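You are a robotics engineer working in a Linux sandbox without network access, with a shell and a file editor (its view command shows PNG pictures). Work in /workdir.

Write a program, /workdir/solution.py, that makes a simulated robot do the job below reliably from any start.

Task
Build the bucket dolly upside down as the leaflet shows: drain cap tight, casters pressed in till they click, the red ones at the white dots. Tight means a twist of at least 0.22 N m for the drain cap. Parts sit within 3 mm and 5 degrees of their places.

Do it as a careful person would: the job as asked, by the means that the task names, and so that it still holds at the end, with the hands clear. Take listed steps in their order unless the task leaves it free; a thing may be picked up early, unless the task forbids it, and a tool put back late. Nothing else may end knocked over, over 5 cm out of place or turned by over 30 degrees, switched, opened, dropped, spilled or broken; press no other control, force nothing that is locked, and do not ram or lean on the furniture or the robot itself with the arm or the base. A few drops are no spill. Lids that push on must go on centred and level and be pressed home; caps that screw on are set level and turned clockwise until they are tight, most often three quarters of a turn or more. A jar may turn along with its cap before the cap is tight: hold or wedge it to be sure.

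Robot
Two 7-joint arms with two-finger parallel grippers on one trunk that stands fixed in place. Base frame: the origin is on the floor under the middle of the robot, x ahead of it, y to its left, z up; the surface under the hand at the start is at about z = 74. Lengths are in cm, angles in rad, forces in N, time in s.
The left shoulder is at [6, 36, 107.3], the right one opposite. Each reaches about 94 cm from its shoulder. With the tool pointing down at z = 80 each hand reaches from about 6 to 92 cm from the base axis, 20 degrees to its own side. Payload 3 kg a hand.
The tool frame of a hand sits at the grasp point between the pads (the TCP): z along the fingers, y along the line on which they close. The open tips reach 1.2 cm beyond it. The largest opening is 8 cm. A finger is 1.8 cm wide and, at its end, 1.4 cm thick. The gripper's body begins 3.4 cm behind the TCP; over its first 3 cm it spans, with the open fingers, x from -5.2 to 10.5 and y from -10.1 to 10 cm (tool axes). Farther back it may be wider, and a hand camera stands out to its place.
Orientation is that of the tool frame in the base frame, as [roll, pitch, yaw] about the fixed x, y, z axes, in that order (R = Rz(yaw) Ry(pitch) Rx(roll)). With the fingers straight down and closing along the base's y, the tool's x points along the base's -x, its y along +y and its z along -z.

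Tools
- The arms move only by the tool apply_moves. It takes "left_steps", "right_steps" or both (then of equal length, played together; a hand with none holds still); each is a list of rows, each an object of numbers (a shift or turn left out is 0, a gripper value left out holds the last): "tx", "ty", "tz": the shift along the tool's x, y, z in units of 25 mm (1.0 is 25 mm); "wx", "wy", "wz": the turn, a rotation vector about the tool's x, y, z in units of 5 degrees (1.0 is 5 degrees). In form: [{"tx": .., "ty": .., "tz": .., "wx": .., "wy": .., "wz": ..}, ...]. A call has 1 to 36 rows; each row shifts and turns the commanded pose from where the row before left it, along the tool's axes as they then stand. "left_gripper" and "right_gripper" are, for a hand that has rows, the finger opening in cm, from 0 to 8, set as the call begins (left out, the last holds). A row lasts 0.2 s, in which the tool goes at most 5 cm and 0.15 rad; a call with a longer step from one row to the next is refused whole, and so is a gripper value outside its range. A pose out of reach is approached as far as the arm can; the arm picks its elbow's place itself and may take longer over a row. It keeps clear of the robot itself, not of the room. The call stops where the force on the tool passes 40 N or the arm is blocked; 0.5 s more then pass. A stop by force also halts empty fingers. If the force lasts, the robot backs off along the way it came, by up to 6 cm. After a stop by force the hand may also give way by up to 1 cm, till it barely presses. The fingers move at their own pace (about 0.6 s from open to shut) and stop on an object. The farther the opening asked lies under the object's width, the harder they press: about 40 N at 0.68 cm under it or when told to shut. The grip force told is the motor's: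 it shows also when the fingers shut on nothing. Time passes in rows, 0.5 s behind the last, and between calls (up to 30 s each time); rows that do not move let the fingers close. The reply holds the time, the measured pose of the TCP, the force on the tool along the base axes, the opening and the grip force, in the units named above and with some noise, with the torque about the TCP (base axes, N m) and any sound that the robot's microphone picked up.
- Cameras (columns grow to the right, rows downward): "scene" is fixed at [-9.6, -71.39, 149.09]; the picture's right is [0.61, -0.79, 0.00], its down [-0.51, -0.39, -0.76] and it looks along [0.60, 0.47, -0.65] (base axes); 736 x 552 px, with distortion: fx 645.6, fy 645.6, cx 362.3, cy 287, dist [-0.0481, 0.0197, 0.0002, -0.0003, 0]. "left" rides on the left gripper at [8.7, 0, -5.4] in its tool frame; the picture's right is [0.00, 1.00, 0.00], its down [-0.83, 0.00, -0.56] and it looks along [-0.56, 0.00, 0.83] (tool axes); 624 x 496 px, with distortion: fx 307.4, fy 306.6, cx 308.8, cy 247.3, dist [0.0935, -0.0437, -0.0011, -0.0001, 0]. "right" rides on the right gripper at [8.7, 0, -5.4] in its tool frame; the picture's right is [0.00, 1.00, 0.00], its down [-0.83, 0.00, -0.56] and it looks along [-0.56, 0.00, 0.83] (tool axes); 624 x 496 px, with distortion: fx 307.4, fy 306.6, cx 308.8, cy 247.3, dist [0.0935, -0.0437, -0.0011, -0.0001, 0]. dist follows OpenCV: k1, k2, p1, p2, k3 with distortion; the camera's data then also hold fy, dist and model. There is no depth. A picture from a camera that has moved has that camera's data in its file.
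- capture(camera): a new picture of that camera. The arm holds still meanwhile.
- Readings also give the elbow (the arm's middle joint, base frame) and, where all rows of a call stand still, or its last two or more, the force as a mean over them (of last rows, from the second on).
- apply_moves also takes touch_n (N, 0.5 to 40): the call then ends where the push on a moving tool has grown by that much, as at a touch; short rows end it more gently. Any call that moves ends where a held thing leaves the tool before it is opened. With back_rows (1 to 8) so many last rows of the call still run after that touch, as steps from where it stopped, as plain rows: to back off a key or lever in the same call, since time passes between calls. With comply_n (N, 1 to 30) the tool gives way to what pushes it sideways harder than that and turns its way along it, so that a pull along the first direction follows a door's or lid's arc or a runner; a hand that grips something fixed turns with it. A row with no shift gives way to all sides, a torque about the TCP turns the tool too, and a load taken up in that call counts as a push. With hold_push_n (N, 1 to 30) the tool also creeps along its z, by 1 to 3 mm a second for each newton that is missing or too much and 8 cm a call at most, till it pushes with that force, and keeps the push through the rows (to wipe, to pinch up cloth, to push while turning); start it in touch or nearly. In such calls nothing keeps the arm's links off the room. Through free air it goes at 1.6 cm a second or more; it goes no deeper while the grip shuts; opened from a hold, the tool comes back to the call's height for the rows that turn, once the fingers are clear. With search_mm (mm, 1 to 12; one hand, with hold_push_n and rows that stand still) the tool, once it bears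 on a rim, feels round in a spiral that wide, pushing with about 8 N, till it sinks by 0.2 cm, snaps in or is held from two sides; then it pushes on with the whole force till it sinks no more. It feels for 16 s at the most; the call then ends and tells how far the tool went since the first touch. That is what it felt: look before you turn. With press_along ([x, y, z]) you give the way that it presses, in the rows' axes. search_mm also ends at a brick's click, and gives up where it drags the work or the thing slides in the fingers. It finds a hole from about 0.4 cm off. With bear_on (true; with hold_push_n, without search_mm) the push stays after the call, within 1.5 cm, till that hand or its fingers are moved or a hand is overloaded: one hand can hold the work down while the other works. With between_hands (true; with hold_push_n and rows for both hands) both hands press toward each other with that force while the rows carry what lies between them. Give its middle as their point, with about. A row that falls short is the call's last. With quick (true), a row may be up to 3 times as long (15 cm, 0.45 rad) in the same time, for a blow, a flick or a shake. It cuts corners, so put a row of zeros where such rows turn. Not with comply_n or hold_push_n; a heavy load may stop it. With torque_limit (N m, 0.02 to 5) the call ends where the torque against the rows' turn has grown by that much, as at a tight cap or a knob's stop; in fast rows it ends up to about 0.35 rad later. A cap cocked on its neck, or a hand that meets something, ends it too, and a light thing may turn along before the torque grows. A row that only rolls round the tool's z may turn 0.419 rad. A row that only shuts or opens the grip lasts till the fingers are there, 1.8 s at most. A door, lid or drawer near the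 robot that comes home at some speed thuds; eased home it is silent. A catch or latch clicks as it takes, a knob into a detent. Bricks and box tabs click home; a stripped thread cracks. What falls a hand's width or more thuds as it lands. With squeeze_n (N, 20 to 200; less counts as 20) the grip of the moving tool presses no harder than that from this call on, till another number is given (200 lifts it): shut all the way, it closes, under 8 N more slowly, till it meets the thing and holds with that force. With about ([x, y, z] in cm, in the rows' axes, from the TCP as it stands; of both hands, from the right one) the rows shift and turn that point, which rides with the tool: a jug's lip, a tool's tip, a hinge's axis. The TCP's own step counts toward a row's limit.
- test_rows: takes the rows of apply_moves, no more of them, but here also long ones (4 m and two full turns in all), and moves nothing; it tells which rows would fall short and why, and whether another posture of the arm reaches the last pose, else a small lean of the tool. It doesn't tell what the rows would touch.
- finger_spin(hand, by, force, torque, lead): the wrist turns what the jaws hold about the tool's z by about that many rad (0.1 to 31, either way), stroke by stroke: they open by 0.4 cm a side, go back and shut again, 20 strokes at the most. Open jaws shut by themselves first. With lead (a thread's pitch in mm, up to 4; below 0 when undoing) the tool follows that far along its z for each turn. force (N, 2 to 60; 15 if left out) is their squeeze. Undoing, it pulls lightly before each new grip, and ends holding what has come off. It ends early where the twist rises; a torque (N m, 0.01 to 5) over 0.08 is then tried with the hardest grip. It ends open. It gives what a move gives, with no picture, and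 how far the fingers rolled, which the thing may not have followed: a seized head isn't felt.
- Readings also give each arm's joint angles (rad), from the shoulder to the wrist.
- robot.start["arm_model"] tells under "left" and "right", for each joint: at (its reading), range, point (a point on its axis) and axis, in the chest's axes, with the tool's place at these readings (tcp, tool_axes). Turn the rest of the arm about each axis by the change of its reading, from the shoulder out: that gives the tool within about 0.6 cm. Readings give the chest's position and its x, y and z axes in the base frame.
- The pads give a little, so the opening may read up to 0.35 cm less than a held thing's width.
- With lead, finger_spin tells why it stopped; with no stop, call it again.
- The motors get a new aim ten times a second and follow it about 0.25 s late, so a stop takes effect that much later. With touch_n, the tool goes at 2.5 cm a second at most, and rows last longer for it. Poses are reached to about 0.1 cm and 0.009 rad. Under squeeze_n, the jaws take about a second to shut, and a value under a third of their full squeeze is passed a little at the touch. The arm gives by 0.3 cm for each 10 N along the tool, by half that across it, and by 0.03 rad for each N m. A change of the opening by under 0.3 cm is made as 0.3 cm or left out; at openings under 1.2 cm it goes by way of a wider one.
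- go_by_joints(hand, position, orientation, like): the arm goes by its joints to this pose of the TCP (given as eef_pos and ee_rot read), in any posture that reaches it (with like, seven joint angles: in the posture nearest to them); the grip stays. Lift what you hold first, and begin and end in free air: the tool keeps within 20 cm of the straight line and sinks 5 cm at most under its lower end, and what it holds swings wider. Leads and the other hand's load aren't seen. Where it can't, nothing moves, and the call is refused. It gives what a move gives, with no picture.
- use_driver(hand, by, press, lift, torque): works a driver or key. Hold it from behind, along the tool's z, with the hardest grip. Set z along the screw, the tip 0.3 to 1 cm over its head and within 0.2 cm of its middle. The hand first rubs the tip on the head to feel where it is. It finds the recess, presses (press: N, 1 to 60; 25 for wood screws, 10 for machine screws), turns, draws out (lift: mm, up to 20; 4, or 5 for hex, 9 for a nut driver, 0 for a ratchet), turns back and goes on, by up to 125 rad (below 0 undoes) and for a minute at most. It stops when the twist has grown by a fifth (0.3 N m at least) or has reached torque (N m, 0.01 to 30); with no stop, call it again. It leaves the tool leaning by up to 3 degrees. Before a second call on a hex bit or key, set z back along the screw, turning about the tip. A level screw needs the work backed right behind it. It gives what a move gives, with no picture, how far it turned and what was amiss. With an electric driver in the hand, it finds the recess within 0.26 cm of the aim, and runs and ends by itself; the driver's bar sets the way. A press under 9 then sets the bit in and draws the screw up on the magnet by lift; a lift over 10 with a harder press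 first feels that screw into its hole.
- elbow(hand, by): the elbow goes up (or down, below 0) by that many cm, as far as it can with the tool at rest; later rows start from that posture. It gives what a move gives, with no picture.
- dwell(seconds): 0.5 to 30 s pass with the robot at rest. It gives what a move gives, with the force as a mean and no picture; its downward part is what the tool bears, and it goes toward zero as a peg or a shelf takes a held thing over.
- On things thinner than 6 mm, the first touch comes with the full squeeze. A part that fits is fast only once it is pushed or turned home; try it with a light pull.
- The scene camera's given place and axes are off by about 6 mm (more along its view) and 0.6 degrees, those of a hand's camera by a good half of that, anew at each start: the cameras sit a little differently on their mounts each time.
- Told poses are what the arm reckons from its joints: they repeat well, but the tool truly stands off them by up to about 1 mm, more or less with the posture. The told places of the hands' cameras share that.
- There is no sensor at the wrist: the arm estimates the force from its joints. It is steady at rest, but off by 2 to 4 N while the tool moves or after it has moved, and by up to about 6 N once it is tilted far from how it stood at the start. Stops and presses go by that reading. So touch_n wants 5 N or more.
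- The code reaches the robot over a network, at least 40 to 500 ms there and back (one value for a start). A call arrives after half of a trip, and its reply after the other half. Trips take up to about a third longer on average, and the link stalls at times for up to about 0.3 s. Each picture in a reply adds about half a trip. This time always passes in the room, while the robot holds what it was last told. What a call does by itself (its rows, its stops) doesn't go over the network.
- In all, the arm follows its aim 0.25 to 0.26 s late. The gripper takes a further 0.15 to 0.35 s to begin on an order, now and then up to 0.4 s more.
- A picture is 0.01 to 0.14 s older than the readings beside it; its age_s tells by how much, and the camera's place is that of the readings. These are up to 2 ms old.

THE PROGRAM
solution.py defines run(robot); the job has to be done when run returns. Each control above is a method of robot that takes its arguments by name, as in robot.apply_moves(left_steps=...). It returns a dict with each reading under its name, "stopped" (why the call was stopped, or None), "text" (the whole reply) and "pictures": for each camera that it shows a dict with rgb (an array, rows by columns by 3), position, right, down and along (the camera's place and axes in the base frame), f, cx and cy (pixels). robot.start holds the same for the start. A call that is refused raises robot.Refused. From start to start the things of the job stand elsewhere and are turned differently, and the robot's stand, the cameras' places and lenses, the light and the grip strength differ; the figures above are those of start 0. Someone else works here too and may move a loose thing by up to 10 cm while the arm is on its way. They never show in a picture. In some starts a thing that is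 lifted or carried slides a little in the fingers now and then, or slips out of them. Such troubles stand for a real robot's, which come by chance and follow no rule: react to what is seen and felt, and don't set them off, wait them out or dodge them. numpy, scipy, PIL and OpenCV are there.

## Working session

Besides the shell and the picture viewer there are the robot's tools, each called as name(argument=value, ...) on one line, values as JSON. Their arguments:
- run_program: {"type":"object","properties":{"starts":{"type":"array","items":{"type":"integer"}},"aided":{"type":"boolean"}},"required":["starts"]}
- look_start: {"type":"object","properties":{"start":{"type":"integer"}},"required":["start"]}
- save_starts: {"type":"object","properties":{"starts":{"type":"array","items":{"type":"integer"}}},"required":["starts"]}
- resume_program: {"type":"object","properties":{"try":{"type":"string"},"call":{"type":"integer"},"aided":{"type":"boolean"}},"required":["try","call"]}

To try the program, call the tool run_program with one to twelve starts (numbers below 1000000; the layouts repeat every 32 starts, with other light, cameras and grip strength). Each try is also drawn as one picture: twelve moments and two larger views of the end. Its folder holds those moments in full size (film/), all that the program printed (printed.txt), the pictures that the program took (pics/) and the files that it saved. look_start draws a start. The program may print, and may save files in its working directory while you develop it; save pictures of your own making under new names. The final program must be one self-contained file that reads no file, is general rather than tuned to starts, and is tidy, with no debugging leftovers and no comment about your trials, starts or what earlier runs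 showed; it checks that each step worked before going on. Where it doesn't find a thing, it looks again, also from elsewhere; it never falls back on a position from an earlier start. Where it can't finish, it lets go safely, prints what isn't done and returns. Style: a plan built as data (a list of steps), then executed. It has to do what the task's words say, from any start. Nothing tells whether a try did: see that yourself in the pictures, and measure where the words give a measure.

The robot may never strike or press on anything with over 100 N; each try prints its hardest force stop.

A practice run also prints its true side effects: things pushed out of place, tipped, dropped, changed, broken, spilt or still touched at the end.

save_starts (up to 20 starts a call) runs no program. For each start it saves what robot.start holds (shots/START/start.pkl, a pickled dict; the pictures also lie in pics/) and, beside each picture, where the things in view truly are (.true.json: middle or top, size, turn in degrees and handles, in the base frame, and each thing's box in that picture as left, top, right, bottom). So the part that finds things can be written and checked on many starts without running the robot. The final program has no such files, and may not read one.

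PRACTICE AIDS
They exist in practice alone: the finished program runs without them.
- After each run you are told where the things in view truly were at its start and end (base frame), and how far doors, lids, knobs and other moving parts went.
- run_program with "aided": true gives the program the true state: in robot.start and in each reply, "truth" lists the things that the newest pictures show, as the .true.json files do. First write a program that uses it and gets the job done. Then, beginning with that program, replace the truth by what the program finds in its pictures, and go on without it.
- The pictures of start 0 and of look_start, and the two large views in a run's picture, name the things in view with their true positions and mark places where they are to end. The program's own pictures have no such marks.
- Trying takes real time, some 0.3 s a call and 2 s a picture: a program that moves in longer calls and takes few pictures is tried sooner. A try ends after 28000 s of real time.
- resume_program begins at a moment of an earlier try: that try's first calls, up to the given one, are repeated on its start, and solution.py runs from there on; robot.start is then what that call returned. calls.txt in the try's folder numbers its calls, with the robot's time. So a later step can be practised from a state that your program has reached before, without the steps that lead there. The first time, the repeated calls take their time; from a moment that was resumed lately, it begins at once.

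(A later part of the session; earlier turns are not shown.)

```bash
cd /workdir && wc -l src/* && cat build.sh
```

```text
   219 src/a_geometry.py
   110 src/b_models.py
   258 src/c_vision.py
   332 src/d_search.py
   144 src/e_robot.py
   286 src/f_planning.py
   298 src/g_cell.py
   459 src/h_skills.py
  2106 total
#!/bin/bash
# ./build.sh            final program
# ./build.sh dev [statefile|-] [stop task]   with trace
cd /workdir
cat src/*.py > solution.py
if [ "$1" = dev ]; then
python3 - "$2" "$3" >> solution.py <<'P'
import sys
f=sys.argv[1]
print('RESUME =',repr(open(f,'rb').read()) if f not in('','-') else None); print('STOP =',repr(sys.argv[2]))
P
cat tmp/trace.py >> solution.py
fi
python3 -m pyflakes solution.py 2>/dev/null | head; python3 -m py_compile solution.py
```

```bash
cd /workdir && cat src/h_skills.py
```

```text
# ------------------------------------------------------------------ taking and setting down

ENTRY = 3.4  # a thing comes in this far over its berth
SQUEEZES = {K_STRAINER: 25}
# A thing that comes down to this height over its seat has found its way in.
ENTERED = {K_STRAINER: 0.9, K_SLEEVE: 1.1, K_CAP: 1.2, K_GASKET: 2.8, K_BUMPER: 2.42, K_RED: 1.0, K_GREY: 1.0}
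EMPTY = 0.25  # fingers that shut further than this hold nothing
HOPS = np.vstack([0 * Z, 0.16 * around(6), 0.33 * around(7)])
# The spreads of a load that has slid: along the pads, across them and upward.
SUNK, SWUNG = (1e-3, 1e-3, 0.4, 1e-4, 1e-4, 1e-4), (0.2, 1e-3, 0.4, 1e-4, 0.25, 1e-4)


def marks(thing):
    """A few points of a thing, by which to judge a view of it."""
    return thing.points[::len(thing.points) // 24]


def way_out(tool):
    """The steepest direction along the pads' faces."""
    return unit(Z - tool[2, 1] * tool[:3, 1])


def feel(arm, goal, step, force=7, slack=0.3):
    """Creeps to a pose. A touch ends that if it comes within the slack of the pose, or twice at one place."""
    for _ in range(3):
        before = arm.tool
        if not arm.move(goal, step=step, touch_n=force) or arm.miss(before) < 0.3 or arm.miss(goal) < slack:
            return


def sighted(cell, move):
    """Looks at a thing from over its grasp; tells whether it lies as the move takes it to."""
    arm, thing = move.arm, move.thing
    views = cell.peer(arm, thing.T @ move.grasp, marks(thing), thing, move.wide, 1 + (thing.kind in CASTERS or thing.T[2, 2] < 0.99))
    if thing.berth:
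        cell.refit(cell.base, views)
    before = thing.T
    return cell.locate(thing, views) and displacement(thing.kind, before, thing.T) < 0.4


def take(cell, move):
    arm, thing = move.arm, move.thing
    tool = thing.T @ move.grasp
    depth = Relief([thing], cell.table).lift(tool, TIPS, 1.6, move.wide) + 0.5
    entry = shifted(tool, way_out(tool) * np.clip(depth, 1.5, 4.5))
    cell.travel(arm, entry, move.wide)
    arm.settle(entry, 0.1)
    feel(arm, tool, 0.3, 8)
    if arm.miss(tool) > 0.35:
        arm.failures.append((tool, 3))
        raise Mishap(f"the fingers met something on their way to a {thing.kind.name}")
    arm.settle(tool, 0.12)
    off = (inverse(arm.tool) @ tool)[:3, 3]
    arm.grip(0, SQUEEZES.get(thing.kind, 200))
    if not (-0.45 if move.exact else -0.4 * move.width) < arm.opening - move.width < 0.3:
        arm.failures.append((tool, 1.5))
        arm.grip(move.wide)
        raise Mishap(f"the grasp of a {thing.kind.name} failed")
    cell.things.remove(thing)
    arm.load, arm.inside = thing, shifted(inverse(move.grasp), off * (thing.kind not in RINGS, 0, 1))


def lift(arm):
    """Draws the load gently out of its place."""
    way = arm.held[:3, 2] if arm.held[2, 2] > 0.95 else Z
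    arm.load.berth = None
    stopped = arm.move(shifted(arm.tool, 3 * way), step=0.4, touch_n=20)
    if stopped:
        raise Mishap(f"a {arm.load.kind.name} did not come away: {stopped}")


def regard_load(arm, views):
    """Notes where a large load has sunk or swung between the fingers; a small one finds its way by touch."""
    kind, across, up = arm.load.kind, arm.tool[:3, 1], way_out(arm.tool)
    for spread in () if kind in ROUND else (SUNK, SWUNG):
        T = refine(kind, arm.held, views, spread, axes=np.stack([np.cross(across, up), across, up], 1)).T
        gain = support(kind.model, T, views, blur=2) - support(kind.model, arm.held, views, blur=2)
        if gain > 0.06 and displacement(kind, T, arm.held) > 0.3:
            arm.inside = inverse(arm.tool) @ T


def aim(cell, move, in_doubt):
    """Looks at the berth from over it, in doubt also at the load; gives the tool's pose with the load in place."""
    arm, berth = move.arm, move.berth
    wanted = move.goal @ inverse(move.grasp)
    if berth.host:
        views = cell.peer(arm, plumbed(berth.T @ wanted @ inverse(arm.inside)), berth.T[:3, 3] + 3 * Z + 1.7 * around(12))
        if in_doubt:
            regard_load(arm, views)
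        cell.refit(berth.host, views)
    return berth.T @ wanted @ inverse(arm.inside)


def lower(arm, goal, entered):
    """Lowers the load till it is under a height; while it stands on a rim, it hops a little to each side."""
    for hop in HOPS:
        if hop.any():
            top = raised(arm.tool, 0.6)
            arm.move(top, shifted(goal, hop + (top - goal)[2, 3] * Z), step=0.3)
        feel(arm, shifted(goal, hop), 0.15, slack=entered - goal[2, 3])
        if arm.opening < EMPTY:
            raise Mishap(f"a {arm.load.kind.name} slipped out of the fingers")
        if arm.tool[2, 3] < entered:
            return True
    return False


def enter(cell, move):
    """Carries the load to its berth and lowers it till it stands there."""
    arm, kind, berth = move.arm, move.thing.kind, move.berth
    beyond, slack = (0.15, ENTERED[kind]) if berth.host else (0.6, 2.0)
    lift(arm)
    for in_doubt in (False, True):
        goal = aim(cell, move, in_doubt)
        cell.travel(arm, raised(goal, ENTRY))
        arm.settle(raised(goal, ENTRY))
        if lower(arm, raised(goal, -beyond), (berth.T @ move.goal if kind in RINGS else goal)[2, 3] + slack):
            return
        arm.move(raised(arm.tool, 2), step=0.5)
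    arm.failures.append((goal, 3))
    raise Mishap(f"a {kind.name} does not go into its place")


def ease(arm):
    """Takes the push off the tool."""
    for _ in range(4):
        if arm.force[2] < 4:
            break
        arm.move(raised(arm.tool, 0.04 * arm.force[2]), step=0.3)


def let_go(cell, arm, opening):
    thing, thing.T = arm.load, arm.held
    cell.things.append(thing)
    arm.load = None
    arm.grip(opening)
    arm.move(shifted(arm.tool, 3.5 * way_out(arm.tool)), step=0.8)


def set_down(cell, move):
    """Takes the load to a rest on the way."""
    enter(cell, move)
    ease(move.arm)
    let_go(cell, move.arm, move.wide)
    thing = move.thing
    thing.T = despun(thing.kind, move.berth.T, thing.T)
    cell.locate(thing, cell.peer(move.arm, move.berth.T @ move.goal, marks(thing), thing))


def make_safe(cell):
    """Empties the hands: a load goes onto the nearest free place, and one that is gone is noted as lost."""
    if any(arm.load for arm in cell.arms):
        cell.call("dwell", seconds=1.5)
    for arm in cell.arms:
        if arm.load and arm.opening < EMPTY:
            arm.load.T, arm.load.berth = arm.held, None
            cell.lost.append(arm.load)
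            arm.load = None
        elif arm.load and arm.load.berth:
            ease(arm)
            let_go(cell, arm, arm.opening + 1.3)
        elif arm.load:
            put_away(cell, arm)


def put_away(cell, arm):
    relief, opening = Relief(cell.things, cell.table), arm.opening
    reach = apply(pose(R=arm.tool[:3, :3]) @ arm.inside, arm.load.kind.model.points)
    drop = max(-reach[:, 2].min(), relief.lift(pose(R=arm.tool[:3, :3]), TIPS, 0.2, opening + 1.3) - cell.table + 0.2)
    tools = np.array([pose(spot + drop * Z, R @ arm.tool[:3, :3]) for spot in cell.free_spots(relief, np.zeros(3), 0) for R in spins(8)])
    widths = np.full(len(tools), opening)
    costs = stance_costs(arm, tools, widths, widths + 1.3, relief, 3.0) + 0.03 * np.linalg.norm((tools - arm.tool)[:, :3, 3], axis=1)
    goal = tools[costs.argmin()]
    try:
        cell.travel(arm, raised(goal, ENTRY))
    except Mishap:
        goal = raised(arm.tool, goal[2, 3] - arm.tool[2, 3])
    feel(arm, raised(goal, -1), 0.2)
    let_go(cell, arm, opening + 1.3)


# ------------------------------------------------------------------ mounting

def seated(cell, arm, thing, seat):
    """Looks whether a thing that was let go lies level in its seat, and notes it there."""
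    kind = thing.kind
    thing.berth = Berth(inverse(cell.base.T) @ pose(seat.T[:3, 3], aligning(thing.T[:3, 2], Z) @ thing.T[:3, :3]), cell.base)
    thing.T = thing.berth.T
    views = cell.peer(arm, plumbed(raised(arm.tool, -3)), marks(thing), thing)
    cell.refit(cell.base, views)
    others = screens(cell.others(thing), thing.middle)
    found = rated(kind, fit(kind.model, thing.T, views, (0.025, 0.025, 0.03, 1e-4, 1e-4, 0.1), (5, 3, 2), others), views, others)
    return found.rating > CONFIRMED and np.linalg.norm((found.T - thing.T)[:3, 3]) < 0.2


def tamp(cell, arm, thing, opening):
    """Presses a thing into its seat with the fingertips, turned another way each time; tells whether they felt it there."""
    top = thing.points[:, 2].max() + 1.15
    tools = np.array([pose(np.r_[thing.T[:2, 3], top], R @ DOWN) for R in spins(24)])
    widths = np.full(len(tools), opening)
    costs = stance_costs(arm, raised(tools, 0.15), widths, widths, Relief(cell.others(thing), cell.table), 3.0)
    for _ in range(3):
        goal = tools[np.argmin(costs + 0.2 * np.linalg.norm(tools[:, :3, :3] - arm.tool[:3, :3], axis=(1, 2)))]
        cell.travel(arm, raised(goal, ENTRY + 0.5), opening)
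        arm.settle(raised(goal, ENTRY + 0.5))
        feel(arm, raised(goal, -0.5), 0.15, 22, 0.7)
        height = arm.tool[2, 3] - top
        arm.move(raised(arm.tool, ENTRY), step=0.8)
        if height < 0.2:
            return height > -0.35
        costs = costs + 6 * (tools[:, :3, 1] @ goal[:3, 1]) ** 4
    return False


def drop_in(cell, move, tamping):
    """Mounts a thing that only has to lie in or around its seat."""
    arm, thing = move.arm, move.thing
    enter(cell, move)
    arm.move(raised(arm.tool, 0.1))
    let_go(cell, arm, move.wide)
    if seated(cell, arm, thing, move.berth) or tamp(cell, arm, thing, tamping) or seated(cell, arm, thing, move.berth):
        return True
    thing.berth = None
    cell.lose(thing)
    return False


TIGHT = 0.22  # N m


def free_turn(arm, way):
    """How far the wrist can roll the tool about its z, this way round, in rad."""
    angles = np.arange(1, 60) * 0.1
    strains = arm.strain(np.array([arm.tool @ pose(R=R) for R in turn(way * angles[:, None] * Z)]))
    return 0.1 * np.argmax(np.r_[strains, np.inf] > arm.strain(arm.tool) + 1)


def run_down(arm):
    """One stroke clockwise; tells whether a rising torque ended it."""
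    rows = [{"wz": 1.0}] * min(36, int(np.degrees(free_turn(arm, 1) - 0.5) / 5))
    return bool(arm.play(rows, hold_push_n=15, torque_limit=0.35))


def tighten(arm):
    """Turns on in small steps under a firm push; tells whether the twist came up to what is asked."""
    arm.play([{}], hold_push_n=22)
    torques = []
    while len(torques) < (10 if max(torques, default=0) > TIGHT else 6) and max(torques, default=0) < TIGHT + 0.3:
        arm.play([{"wz": 0.4}, {}])
        torques.append(arm.torque)
    arm.play([{"wz": -0.2}])
    return max(torques) > TIGHT + 0.17


def regrip(arm, opening):
    """Takes the cap anew, with the wrist wound back."""
    ease(arm)
    here = arm.tool
    arm.grip(opening)
    back = min(free_turn(arm, -1), 3.7)
    arm.play([{"wz": -np.degrees(back) / 5 / 10}] * 10 + [{}] * 2)
    arm.settle(pose(here[:3, 3], here[:3, :3] @ turn(-back * Z)), 0.1)
    arm.grip(0)


def screw_on(cell, move):
    """Sets the cap on and turns it till it is tight; the push on it keeps the base from turning along."""
    arm, thing = move.arm, move.thing
    if not thing.berth:
        enter(cell, move)
    thing.berth = Berth(inverse(cell.base.T) @ arm.held, cell.base)
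    tight = False
    for _ in range(12):
        if free_turn(arm, 1) < 2.0:
            regrip(arm, move.wide)
        tight = run_down(arm) and tighten(arm)
        if tight:
            break
    ease(arm)
    let_go(cell, arm, move.wide)
    return seated(cell, arm, thing, move.berth) and tight


def press_in(cell, move):
    """Sets a caster in, turns it as the leaflet shows and presses it till it clicks."""
    arm, thing, seat, clicks = move.arm, move.thing, move.berth, cell.clicks
    if not thing.berth:
        enter(cell, move)
        thing.berth = Berth(inverse(cell.base.T) @ arm.held, cell.base)
        if not move.straight or angle_between(arm.held[:3, 0], seat.T[:3, 0]) > 0.2:
            ease(arm)
            let_go(cell, arm, move.wide)
            return False
    else:
        foot = np.r_[seat.T[:2, 3], arm.held[2, 3] + 0.15]
        way = arm.sweep(arm.tool, pose(foot, seat.T[:3, :3]) @ inverse(arm.inside))
        arm.move(*(shifted(T, foot - (T @ arm.inside)[:3, 3]) for T in way), step=1.0, touch_n=15)
        feel(arm, seat.T @ inverse(arm.inside), 0.1)
    for step in (0.05,) * 9 + (0.25,):
        if cell.clicks > clicks or arm.move(raised(arm.tool, -5 * step), step=step):
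            break
    ease(arm)
    let_go(cell, arm, move.wide)
    if cell.clicks == clicks:
        arm.failures.append((thing.T @ move.grasp, np.inf))
        raise Mishap(f"a {thing.kind.name} did not click")
    thing.berth = seat
    return True


# ------------------------------------------------------------------ the job

@dataclass
class Step:
    task: str
    kind: Kind
    seat: np.ndarray  # in the base's frame
    mount: object  # given the cell and a move whose thing is in the hand, it tells whether that is home


TRAILING = turn(-np.pi / 2 * Z)  # the way the leaflet shows the casters turned
PLAN = [
    Step("strainer into the drain", K_STRAINER, pose(3.95 * Z), partial(drop_in, tamping=0)),
    Step("gasket over the drain", K_GASKET, pose(PLATE * Z), partial(drop_in, tamping=3.5)),
    Step("drain cap screwed tight", K_CAP, pose(4.25 * Z), screw_on),
    *(Step(f"bumper over socket {k + 1}", K_BUMPER, pose(SOCKETS[k] + PLATE * Z), partial(drop_in, tamping=3.8)) for k in range(5)),
    *(Step(f"sleeve into socket {k + 1}", K_SLEEVE, pose(SOCKETS[k] + 3.95 * Z), partial(drop_in, tamping=0)) for k in range(5)),
    *(Step(f"red caster into socket {k + 1}", K_RED, pose(SOCKETS[k] + 4.55 * Z, TRAILING), press_in) for k in BRAKED),
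    *(Step(f"grey caster into socket {k + 1}", K_GREY, pose(SOCKETS[k] + 4.55 * Z, TRAILING), press_in)
      for k in range(5) if k not in BRAKED),
]
TRIES = 18  # moves and mishaps that one step may take


def get_bearings(cell):
    """Finds the base, tunes the cameras on it and finds everything else."""
    views = cell.survey()
    cell.things, cell.base = [], cell.find_floor(K_BASE, views)
    if not cell.base:
        raise Mishap("the base is not to be seen")
    cell.things = [thing for thing in (cell.base, cell.find_leaflet(views)) if thing]
    for arm in cell.arms:
        for distance in (30, 22):
            views += cell.circle(cell.base.T[:3, 3] + PLATE * Z, distance, 3, cell.base, [arm], 9)
        own = [view for view in views if view.hand == arm.side and view.shows(cell.base.points).mean() > 0.4]
        poses = [refine(K_BASE, cell.base.T, [view], (0.5, 0.5, 0.01, 1e-4, 1e-4, 0.02)).T for view in own]
        cell.base.T, arm.correction = calibrate(BASE, poses, own, arm.correction)
        for view in views:
            if view.hand == arm.side:
                view.correct(arm.correction)
        if min(support(BASE, cell.base.T, [view]) for view in own) < CONFIRMED:
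            raise Mishap("the base did not stay where it was")
        arm.offset = arm.offset @ finger_offset(own)
    cell.things = [thing for thing in (cell.base, cell.find_leaflet(views)) if thing]
    for kind in (K_CASTER_RACK, K_SLEEVE_RACK):
        cell.things += filter(None, [cell.find_floor(kind, views[:8])])
    if len(cell.things) < 4:
        raise Mishap("a rack or the leaflet is not to be seen")
    for kind in STOCK:
        cell.take_stock(kind, views[:8] + views[8::3], False)
    cell.seek()
    cell.note_span()
    return True


def choose(cell, kind, seat):
    """The next move toward getting a thing of this kind into a seat."""
    things = [thing for thing in cell.loose if thing.kind is kind]
    for thing in things:
        if thing.berth and np.linalg.norm((thing.T - seat.T)[:2, 3]) < 1:
            move = Planner(cell, thing).direct(seat, straight=kind not in RINGS)
            if move.cost == np.inf:
                raise Mishap(f"there is no way to take the {kind.name} in its seat")
            return move
    planners = [Planner(cell, thing) for thing in things]
    move = min((planner.direct(seat) for planner in planners), key=lambda move: move.cost)
    if move.cost > HANDLING * (1 + (kind in CASTERS)):
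        move = min((planner.roundabout(seat) for planner in planners), key=lambda move: move.cost)
    if move.cost < np.inf:
        return move
    places = np.array([seat.T[:3, 3]] + [thing.middle for thing in things])
    for other in sorted(cell.loose, key=lambda other: np.linalg.norm(places - other.middle, axis=1).min()):
        if np.linalg.norm(places - other.middle, axis=1).min() < 14:
            move = Planner(cell, other).roundabout(next_seat(cell, other.kind), 10)
            if move.cost < np.inf:
                return move
    raise Mishap(f"there is no way to take a {kind.name}")


def next_seat(cell, kind):
    done = sum(thing.home and thing.kind is kind for thing in cell.things)
    return Berth([step.seat for step in PLAN if step.kind is kind][done], cell.base)


def lay_out(cell):
    """Moves a thing that the mounted parts would shut in to a free place; tells whether there is none such."""
    if cell.lost:
        cell.seek()
    foreseen = [Thing(step.kind, cell.base.T @ step.seat) for step in PLAN]
    for thing in cell.loose:
        earlier = foreseen[:max(i for i, step in enumerate(PLAN) if step.kind is thing.kind)]
        now = Planner(cell, thing)
        later = Planner(cell, thing, [other for other in earlier if other.kind is not thing.kind or thing.kind is K_GREY])
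        if later.take.min() > now.take.min() + HANDLING:
            move = now.roundabout(next_seat(cell, thing.kind), 6)
            if move.cost < np.inf:
                if sighted(cell, move):
                    take(cell, move)
                    set_down(cell, move)
                return False
    return True


def carry_out(cell, step):
    """Makes one move toward the end of a step; tells whether that is reached."""
    if cell.lost or not any(thing.kind is step.kind for thing in cell.loose):
        cell.seek()
    if not any(thing.kind is step.kind for thing in cell.loose):
        raise Mishap(f"no {step.kind.name} is to be seen")
    seat = Berth(step.seat, cell.base)
    move = choose(cell, step.kind, seat)
    if not sighted(cell, move):
        return False
    take(cell, move)
    if move.berth is not seat:
        set_down(cell, move)
        return False
    move.thing.home = step.mount(cell, move)
    return move.thing.home


def persist(cell, tries, action, *arguments):
    """Repeats an action, with empty hands each time, till it tells of success; tells whether it did."""
    for _ in range(tries):
        try:
            make_safe(cell)
            if action(cell, *arguments):
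                return True
        except Mishap as mishap:
            print(f"Mishap: {mishap}.")
    return False


def withdraw(cell):
    for arm in cell.arms:
        cell.park(arm)
    return True


def run(robot):
    cell, undone = Cell(robot), list(PLAN)
    if persist(cell, 3, get_bearings):
        persist(cell, TRIES, lay_out)
        while undone and persist(cell, TRIES, carry_out, undone[0]):
            undone.pop(0)
    persist(cell, 3, withdraw)
    print("Not done: " + "; ".join(step.task for step in undone) if undone else "The dolly is built.")
```

```bash
cd /workdir && cat src/g_cell.py src/e_robot.py
```

```text
# ------------------------------------------------------------------ the work place

TABLE = 74.0
STOCK = {K_BUMPER: 5, K_GASKET: 1, K_CAP: 1, K_RED: 2, K_SLEEVE: 5, K_STRAINER: 1, K_GREY: 3}  # the plainest first
SIGHT = pose(CAMERA, turn(-CAMERA_LEAN * Y) @ turn(np.pi / 2 * Z))  # the camera in the tool's frame
STATIONS = {"left": ((42, 45), (66, 42), (66, 12), (42, 15)), "right": ((42, -20), (66, -20), (66, -52), (42, -52))}
SURVEY_HEIGHT = 37
PARKED, ALOFT = np.array([56, 60, 110]), np.array([55, 32, 114])
PLAIN_JOINTS = [0, 0.25, 0, 1.75, 0, 1.15, 0]
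FAR = 12  # a way across that is longer than this is gone well over the table
CONFIRMED = 0.36  # the least rating of a thing seen from close by


def despun(kind, T, before):
    """A pose of a round thing, turned about its axis to lie nearest to an earlier one."""
    return pose(T[:3, 3], aligning(before[:3, 2], T[:3, 2]) @ before[:3, :3]) if kind in ROUND else T


def displacement(kind, a, b):
    return float(np.linalg.norm(apply(a, kind.model.points) - apply(b, kind.model.points), axis=1).max())


def plumbed(tool):
    """A tool pose without its lean, if that is so much that the camera would see little of the table."""
    return tool if tool[2, 2] < -0.92 else pose(tool[:3, 3], aligning(tool[:3, 2], -Z) @ tool[:3, :3])


def surroundings(point, reach):
    return [(max(low, middle - reach), min(high, middle + reach)) for middle, (low, high) in zip(point, AREA)]


class Cell:
    """The robot, what it knows of the table, and how it gets about and looks."""

    def __init__(self, robot):
        self.robot, self.readings, self.table = robot, robot.start, TABLE
        self.arms = [Arm(self, "left"), Arm(self, "right")]
        self.things, self.base = [], None
        self.lost = []  # things as they were last seen
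        self.surveys = self.clicks = 0
        self.span = None  # the spans of x and y that the things show to be table

    def call(self, name, **arguments):
        try:
            self.readings = {**self.readings, **getattr(self.robot, name)(**arguments)}
        except self.robot.Refused as refusal:
            raise Mishap(f"{name} was refused: {refusal}")
        self.clicks += any(sound in self.readings["text"].partition("heard")[2] for sound in ("snap", "click"))
        return self.readings

    @property
    def loose(self):
        return [thing for thing in self.things if thing.kind in STOCK and not thing.home]

    def others(self, thing):
        return [other for other in self.things if other is not thing]

    def missing(self, kind):
        there = self.things + [arm.load for arm in self.arms if arm.load]
        return STOCK.get(kind, 1) - sum(thing.kind is kind for thing in there)

    def note_span(self):
        middles = np.array([thing.middle for thing in self.things])
        front = min(thing.points[:, 0].min() for thing in self.things if thing.kind in FLOORS)
        self.span = (max(front + 1.5, 42), 85), (middles[:, 1].min(), middles[:, 1].max())

    def free_spots(self, relief, away, apart):
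        """Well spread places on the bare table, the handiest first."""
        spots = lattice(self.span, 2.5, self.table).reshape(-1, 3)
        disc = np.vstack([around(24) * radius for radius in (0, 1.5, 3, 4)])
        bare = relief.lifts(np.array([pose(spot) for spot in spots]), disc)[:, 3] < 0.01
        kept = []
        for spot in sorted(spots[bare & (np.linalg.norm(spots - away, axis=1) > apart)], key=lambda s: abs(s[1]) + 0.3 * s[0]):
            if len(kept) < 10 and all(np.linalg.norm(spot - other) > 9 for other in kept):
                kept.append(spot)
        return kept

    # -------------------------------------------------------------- getting about

    def clearance(self, arm, tools, opening, floor=0.0):
        """How far these tool poses have to rise for the hand and its load to be well clear, and over a floor."""
        relief = Relief(self.things, self.table)
        parts = [BODY, LINKS, TIPS] + ([apply(arm.inside, arm.load.kind.model.points)] if arm.load else [])
        lifts = np.max([relief.lifts(tools, points, opening)[:, 3] for points in parts], 0) + 1.2
        lowest = (tools[:, 2, :3] @ np.vstack([points[:, :3] for points in parts]).T).min(1) + tools[:, 2, 3]
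        return np.maximum(lifts, self.table + floor - lowest)

    def travel(self, arm, goal, opening=None):
        """Goes up, across and down to a pose, no higher than is needed; the other arm makes way."""
        for other in self.arms:
            if other is not arm:
                self.park(other)
        self.go(arm, goal, opening)

    def park(self, arm):
        goal = pose(PARKED * (1, arm.sign, 1), DOWN)
        if arm.miss(goal) > 3:
            self.go(arm, goal)

    def unwind(self, arm):
        """Brings an arm back into its plain posture, high over its own side of the table."""
        aloft = ALOFT * (1, arm.sign, 1)
        arm.move(raised(arm.tool, max(0, self.table + 18 - arm.tool[2, 3])))
        inward = (aloft - arm.tool[:3, 3]) * (1, 1, 0)
        arm.move(shifted(arm.tool, unit(inward) * min(20, np.linalg.norm(inward)) + (aloft[2] - arm.tool[2, 3]) * Z))
        self.call("go_by_joints", hand=arm.side, position=aloft.tolist(), orientation=[np.pi, 0, np.pi], like=PLAIN_JOINTS)

    def go(self, arm, goal, opening=None):
        for attempt in range(3):
            if attempt == 2 or arm.wound and (attempt or np.linalg.norm((goal - arm.tool)[:2, 3]) > FAR):
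                self.unwind(arm)
            start = arm.tool
            way = np.array([start] + arm.sweep(start, goal, 2.0))
            far = np.linalg.norm((goal - start)[:2, 3]) > FAR
            level = (way[:, 2, 3] + self.clearance(arm, way, max(arm.opening, opening or 0), 7.0 * far)).max()
            first, last = (raised(T, max(0, level - T[2, 3])) for T in (start, goal))
            rise, descent = [first, first] if level > start[2, 3] else [], [last, goal] if level > goal[2, 3] else []
            stopped = arm.move(*rise, *arm.sweep(first, last), *descent, goal, opening=opening)
            if stopped:
                raise Mishap(f"the {arm.side} hand was stopped on its way: {stopped}")
            there = arm.miss(goal) < 0.8 and np.linalg.norm(arm.tool[:3, :3] - goal[:3, :3]) < 0.08
            if there and not (far and arm.wound and attempt == 0):
                return
        arm.failures.append((goal, np.inf))
        raise Mishap(f"the {arm.side} hand does not reach {goal[:3, 3].round()}")

    # -------------------------------------------------------------- looking

    def outlooks(self, arm, tools, points, subject, opening):
        """Tool poses raised clear of everything, and how well the camera would show the points from each."""
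        tools = raised(tools, self.clearance(arm, tools, opening).clip(0))
        cameras = tools @ SIGHT
        eyes = np.repeat(cameras[:, None, :3, 3], len(points), 1)
        p = (points - eyes) @ cameras[:, :3, :3]
        shown = (np.abs(p[..., 0]) < 0.9 * p[..., 2]) & (np.abs(p[..., 1]) < 0.7 * p[..., 2])
        in_hand = [(finger_model(opening, 0.3), pose())] + ([(arm.load.kind.model, arm.inside)] if arm.load else [])
        for model, T in in_hand:
            shown &= ~model.hides(apply(inverse(T) @ SIGHT, p.reshape(-1, 3)), apply(inverse(T), CAMERA)).reshape(shown.shape)
        for model, T in screens(self.others(subject), points.mean(0)):
            flat = apply(inverse(T), np.tile(points, (len(tools), 1)))
            shown &= ~model.hides(flat, apply(inverse(T), eyes.reshape(-1, 3))).reshape(shown.shape)
        sights = eyes[:, 0] - points.mean(0)
        merits = (shown.mean(1) + 0.05) ** 2 * unit(sights)[:, 2].clip(0, 0.8) * 16 / np.linalg.norm(sights, axis=1).clip(16)
        merits *= unit(p.mean(1))[:, 2].clip(0, 0.95)
        return tools, merits / (1 + arm.strain(tools) + arm.charges(tools))

    def peer(self, arm, tool, points, subject=None, opening=None, count=1):
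        """Views of some points from close over a tool pose, with the hand turned as it is there."""
        offsets = np.array([side + height * Z for side in np.vstack([0 * Z, 4 * around(8), 8 * around(8)]) for height in (6, 10)])
        tools, merits = self.outlooks(arm, np.array([shifted(tool, offset) for offset in offsets]), points, subject, opening or arm.opening)
        merits, views = merits * (1 - 0.012 * np.linalg.norm(offsets[:, :2], axis=1)), []
        for _ in range(count):
            chosen = tools[merits.argmax()]
            self.travel(arm, chosen, opening)
            views.append(arm.look())
            merits = merits * (0.1 + np.linalg.norm((tools - chosen)[:, :3, 3] @ tool[:3, :2] * (0.3, 1), axis=1).clip(0, 10))
        return views

    def circle(self, point, distance, count, subject=None, arms=None, size=2.0):
        """Views of a place from several sides, with the arm that has the best of them."""
        turns = np.concatenate([spins(12) @ turn(lean * Y) @ DOWN for lean in (0.25, 0, -0.3)])
        tools = np.array([pose(point - R @ apply(SIGHT, distance * Z), R) for R in turns])
        points, choices = point + np.vstack([0 * Z, size * around(8)]), []
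        for arm in arms or [arm for arm in self.arms if arm.load] or self.arms:
            raised_tools, merits = self.outlooks(arm, tools, points, subject, arm.opening if arm.load else 8)
            picks, worth = [], 0
            for _ in range(count):
                picks.append(raised_tools[merits.argmax()])
                worth += merits.max()
                merits = merits * np.linalg.norm(turns[:, :2, 1] - picks[-1][:2, 1], axis=1).clip(0, 1.5)
            choices.append((worth * (1.15 if arm.miss(pose(point)) < 35 else 1), arm, picks))
        _, arm, picks = max(choices, key=lambda choice: choice[0])
        picks.sort(key=lambda T: arm.posture(T)[2])
        if abs(arm.posture(picks[0])[2] - arm.posture(arm.tool)[2]) > abs(arm.posture(picks[-1])[2] - arm.posture(arm.tool)[2]):
            picks.reverse()
        return self.views_from(arm, picks)

    def views_from(self, arm, tools):
        """A view from each tool pose, or from as near to it as the arm reaches."""
        views = []
        for tool in tools:
            tries = np.array([shifted(tool, back * unit((arm.shoulder - tool[:3, 3]) * (1, 1, 0))) for back in range(0, 16, 3)])
            for reached in tries[arm.strain(tries) < 2.5][:1]:
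                self.travel(arm, reached, None if arm.load else 8)
                views.append(arm.look())
        return views

    def survey(self):
        """Views of the whole table, from other places each time."""
        shift, yaw = (((0, 0), 0), ((4, 7), 0.6), ((4, -7), -0.6))[self.surveys % 3]
        self.surveys += 1
        R = turn(yaw * Z) @ turn(0.25 * Y) @ DOWN
        return [view for arm in self.arms for view in self.views_from(arm, [
            pose(np.r_[np.add(station, shift), self.table + SURVEY_HEIGHT] - R @ CAMERA, R) for station in STATIONS[arm.side]])]

    # -------------------------------------------------------------- keeping track of things

    def find_floor(self, kind, views):
        """The base or a rack, wherever it is; None if these views do not show it."""
        known = [thing for thing in self.things if thing.kind is not kind and not thing.berth]
        others, found = [thing.solid for thing in known], []
        for spot in colour_spots(kind, views, [self.table + kind.anchor[2]], [t for t in known if t.kind in FLOORS], 1 + 2 * (kind is not K_BASE)):
            T = search(kind, spot, views, [self.table], kind.usual, others).T
            if kind is K_BASE:
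                poses = [min((T @ pose(R=R) for R in spins(5)), key=lambda T: greenness(apply(T, DOTS), views))]
            else:
                poses = [T @ pose(shift * X, R) for shift in (-5, 0, 5) for R in spins(2)]
            found += [rated(kind, fit(kind.model, raised(T, self.table - T[2, 3]), views, SEATED, (5, 3, 2), others), views, others) for T in poses]
        return max((thing for thing in found if thing.rating > DOUBTFUL), key=lambda thing: thing.rating, default=None)

    def find_leaflet(self, views):
        views = [view for view in views if abs(view.eye[1]) < 30]
        area = ((self.base.T[0, 3] + 22, self.base.T[0, 3] + 46), (-30, 30))
        poses = shape_spots(K_LEAFLET, views, K_LEAFLET.usual, lambda p: np.full(len(p), self.table), 5, area, 1.3)
        found = [rated(K_LEAFLET, fit(LEAFLET, T, views, SEATED, (8, 5, 3, 2)), views) for T in poses]
        return max((thing for thing in found if thing.rating > DOUBTFUL), key=lambda thing: thing.rating, default=None)

    def refit(self, floor, views):
        """Follows the base or a rack, which may have been pushed along, with all that is set into it."""
        others = [thing.solid for thing in self.things if thing is not floor and thing.kind is not K_LEAFLET]
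        others = [(model, T) for model, T in others if np.linalg.norm((T - floor.T)[:2, 3]) < 28]
        others += [(arm.load.kind.model, arm.held) for arm in self.arms if arm.load]
        T = raised(floor.T, self.table - floor.T[2, 3])
        found = rated(floor.kind, fit(floor.kind.model, T, views, SEATED, (10, 6, 4, 3, 2, 1.5), others), views, others)
        if found.rating < SURE:
            found = refine(floor.kind, T, views, (0.8, 0.8, 0.01, 1e-4, 1e-4, 0.1), others)
        if found.rating < CONFIRMED:
            found = self.find_floor(floor.kind, self.circle(floor.middle, 36, 4, floor, size=12))
        if not found:
            raise Mishap(f"the {floor.kind.name} is not to be seen")
        floor.T = found.T
        for thing in self.things:
            if thing.berth:
                thing.T = thing.berth.T

    def locate(self, thing, views):
        """Follows a loose thing in close views; tells whether it is still about where it was."""
        kind, others = thing.kind, screens(self.others(thing), thing.middle)
        level = kind not in CASTERS and thing.T[2, 2] > 0.99
        spread = (0.4, 0.4, 0.1, 1e-4, 1e-4, 0.2) if level else (0.35, 0.35, 0.25, 0.08, 0.08, 0.12)
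        found = refine(kind, thing.T, views, spread, others)
        if not thing.berth:
            found = rested(found, views, self.others(thing), self.table)
        if found.rating < CONFIRMED:
            self.lose(thing)
            return False
        thing.T, thing.rating = despun(kind, found.T, thing.T), found.rating
        if thing.berth:
            thing.berth = Berth(inverse(self.base.T) @ thing.T, self.base)
        return True

    def lose(self, thing):
        self.things = self.others(thing)
        self.lost.append(thing)

    def examine(self, thing):
        """A doubtful find as it turns out from close by, or None."""
        kind = thing.kind
        self.things.append(thing)
        try:
            views = self.circle(thing.middle, 20, 3, thing)
        finally:
            self.things.remove(thing)
        spot = apply(thing.T, kind.anchor)
        fits = [rested(refine(kind, thing.T, views, NEARBY, screens(self.things, spot)), views, self.things, self.table),
                *fits_at(kind, spot, views, self.things, self.table, kind.upset),
                *(fit_in_hole(kind, hole, views, self.things) for hole in holes(kind, self.things)
                  if np.linalg.norm(hole[:2, 3] - spot[:2]) < 3)]
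        found = max(fits, key=lambda found: found.rating)
        return found if found.rating > CONFIRMED and not any(found.clashes(other) for other in self.things) else None

    def take_stock(self, kind, views, upset, area=AREA):
        """Adds the things of a kind that these views show and that are still missing."""
        if self.missing(kind):
            for thing in find_all(kind, views, self.things, self.table, self.missing(kind) + 2, upset, area):
                if self.missing(kind) and not any(thing.clashes(other) for other in self.things):
                    thing = thing if thing.rating > SURE and kind not in CASTERS else self.examine(thing)
                    self.things += [thing] if thing else []

    def seek(self):
        """Looks for missing things: around where they were last seen, then all over the table."""
        while self.lost:
            thing = self.lost.pop()
            if self.missing(thing.kind):
                place = thing.middle * (1, 1, 0) + self.table * Z
                self.take_stock(thing.kind, self.circle(place, 32, 3, size=8), True, surroundings(place, 17))
        for _ in range(2):
            if any(self.missing(kind) for kind in STOCK):
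                views = self.survey()
                for kind in STOCK:
                    self.take_stock(kind, views, False)
                    self.take_stock(kind, views, True)


def greenness(points, views):
    return np.mean(np.concatenate([sample(view.stuff("green"), view.pixels(points[view.shows(points)])) for view in views] + [[1]]))


# ------------------------------------------------------------------ the arms

class Mishap(Exception):
    """Something did not go as planned."""


class Arm:
    """One arm with its gripper and camera."""

    def __init__(self, cell, side):
        self.cell, self.side = cell, side
        self.sign = 1 if side == "left" else -1
        self.shoulder = np.array([6, 36 * self.sign, 107.3])
        self.correction, self.offset = pose(), pose()  # how the camera and the fingers stand off their told places
        self.neutral = None
        self.failures = []  # tool poses at which something went wrong, with the cost of trying them again
        self.load, self.inside = None, None  # the thing in the hand, and its pose in the tool's frame

    def read(self, name):
        return self.cell.readings[f"{self.side}_{name}"]

    @property
    def told(self):
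        return pose(self.read("eef_pos"), Rotation.from_euler("xyz", self.read("ee_rot")).as_matrix())

    @property
    def tool(self):
        return self.told @ self.offset

    @property
    def wound(self):
        """Whether the upper arm has drifted round, toward the ends of its joints."""
        _, pitch, twist = self.read("joint angles")[:3]
        return abs(twist) > 1.5 and abs(pitch) > 0.45

    @property
    def opening(self):
        return float(self.read("gripper_width"))

    @property
    def force(self):
        return np.array(self.read("ft_force"), float)

    @property
    def torque(self):
        """What holds against a clockwise turn about the vertical."""
        return float(self.read("moment")[2])

    @property
    def held(self):
        """The pose of the load."""
        return self.tool @ self.inside

    def posture(self, T):
        """With the elbow up: the shoulder's distance from the wrist, the wrist's bend, the tool's roll
        and the room to the other arm's column."""
        along, reach = T[..., :3, 2], T[..., :3, 3] - self.shoulder
        forearm = unit(reach * (1, 1, 0))
        for _ in range(4):
            out = unit(forearm - np.sum(forearm * along, -1, keepdims=True) * along)
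            wrist = reach - 20.7 * along - 8.8 * out
            stretch = np.linalg.norm(wrist, axis=-1)
            corner = np.arccos(np.clip((stretch ** 2 + 39.27 ** 2 - 32.66 ** 2) / (2 * stretch * 39.27), -1, 1))
            slope = (np.arcsin(wrist[..., 2] / stretch) - corner - 0.211)[..., None]
            forearm = unit(wrist * (1, 1, 0)) * np.cos(slope) + np.sin(slope) * Z
        bend = np.arccos(np.sum(forearm * along, -1)) * np.sign(np.sum(out * unit(reach * (1, 1, 0)), -1) + 2 * out[..., 2] + 0.5)
        roll = self.sign * np.arctan2(-np.sum(out * T[..., :3, 1], -1), -np.sum(out * T[..., :3, 0], -1))
        column = self.shoulder * (0, -2, 0)
        room = np.min([np.linalg.norm((point - column)[..., :2], axis=-1) for point in (wrist, reach - 20.7 * along)], 0)
        return stretch, bend, np.where(roll > 2.356, roll - 2 * np.pi, roll), room

    def strain(self, tools):
        """A cost for each tool pose that grows toward the ends of the arm's reach."""
        stretch, bend, roll, room = self.posture(tools)
        slack = np.min([(71.7 - stretch) / 3, (stretch - 23.5) / 4, (bend - 0.25) / 0.3, (2.9 - bend) / 0.3,
                        (roll + 3.5) / 0.4, (1.93 - roll) / 0.4, (room - 25) / 5], 0)
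        return np.where(slack > 0, 3 * (1 - slack).clip(0) ** 3 + 0.002 * stretch + 0.01 * np.abs(roll), np.inf)

    def charges(self, tools):
        """A cost for each tool pose that is over or near one at which something went wrong."""
        costs = np.zeros(len(tools))
        for failed, charge in self.failures:
            costs[(np.linalg.norm((tools - failed)[:, :3, 3] * (1, 1, 0.4), axis=1) < 2.5)
                  & (np.linalg.norm((tools - failed)[:, :3, :3], axis=(1, 2)) < 0.5)] += charge
        return costs

    def sweep(self, start, goal, step=4.5):
        """Poses on a straight way from one to another, rolling the way round that the wrist allows."""
        leans = [turn_vector(aligning(-Z, T[:3, 2])) for T in (start, goal)]
        yaws = [turn_vector(turn(-lean) @ T[:3, :3] @ DOWN)[2] for lean, T in zip(leans, (start, goal))]
        rolled = self.sign * (self.posture(goal)[2] - self.posture(start)[2])
        spin = yaws[1] - yaws[0]
        spin -= 2 * np.pi * np.round((spin - rolled) / (2 * np.pi))
        shift = goal[:3, 3] - start[:3, 3]
        count = int(max(1, np.ceil(np.linalg.norm(shift) / step), np.ceil((abs(spin) + np.linalg.norm(leans[1] - leans[0])) / 0.135)))
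        return [pose(start[:3, 3] + f * shift, turn(leans[0] + f * (leans[1] - leans[0])) @ turn((yaws[0] + f * spin) * Z) @ DOWN)
                for f in np.arange(1, count + 1) / count]

    def rows(self, path, step):
        """The rows that lead in straight lines through the poses of a path."""
        rows, here = [], self.told
        for goal in np.array(path) @ inverse(self.offset):
            shift, spin = goal[:3, 3] - here[:3, 3], turn_vector(here[:3, :3].T @ goal[:3, :3])
            count = int(max(1, np.ceil(np.linalg.norm(shift) / step), np.ceil(np.linalg.norm(spin) / min(0.14, 0.1 * step))))
            for i in range(count):
                local = (here[:3, :3] @ turn(spin * i / count)).T @ shift / count
                values = np.r_[local / 2.5, np.degrees(spin / count) / 5]
                rows.append(dict(zip(("tx", "ty", "tz", "wx", "wy", "wz"), map(float, values))))
            here = goal
        return rows

    def play(self, rows, opening=None, **options):
        """Plays rows; tells why they were stopped, if they were."""
        if opening is not None:
            options[f"{self.side}_gripper"] = float(np.clip(opening, 0, 8))
        for i in range(0, len(rows), 36):
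            if self.cell.call("apply_moves", **{f"{self.side}_steps": rows[i:i + 36]}, **options)["stopped"]:
                break
        return self.cell.readings["stopped"]

    def move(self, *path, step=4.5, **options):
        return self.play(self.rows(path, step), **options)

    def miss(self, goal):
        return float(np.linalg.norm(self.tool[:3, 3] - goal[:3, 3]))

    def settle(self, goal, within=0.06):
        """Creeps up on a pose close by."""
        for _ in range(4):
            off = (goal - self.tool)[:3, 3]
            if np.linalg.norm(off * (1, 1, 0.4)) < within:
                break
            self.move(shifted(goal, -0.35 * off), step=1.0)

    def grip(self, opening, squeeze=200):
        self.play([{}], opening, squeeze_n=squeeze)

    def look(self):
        picture = self.cell.call("capture", camera=self.side)["pictures"][self.side]
        view = View(picture, self.side, self.tool, self.opening, self.correction, self.cell.table, self.neutral)
        self.neutral = view.neutral
        return view
```

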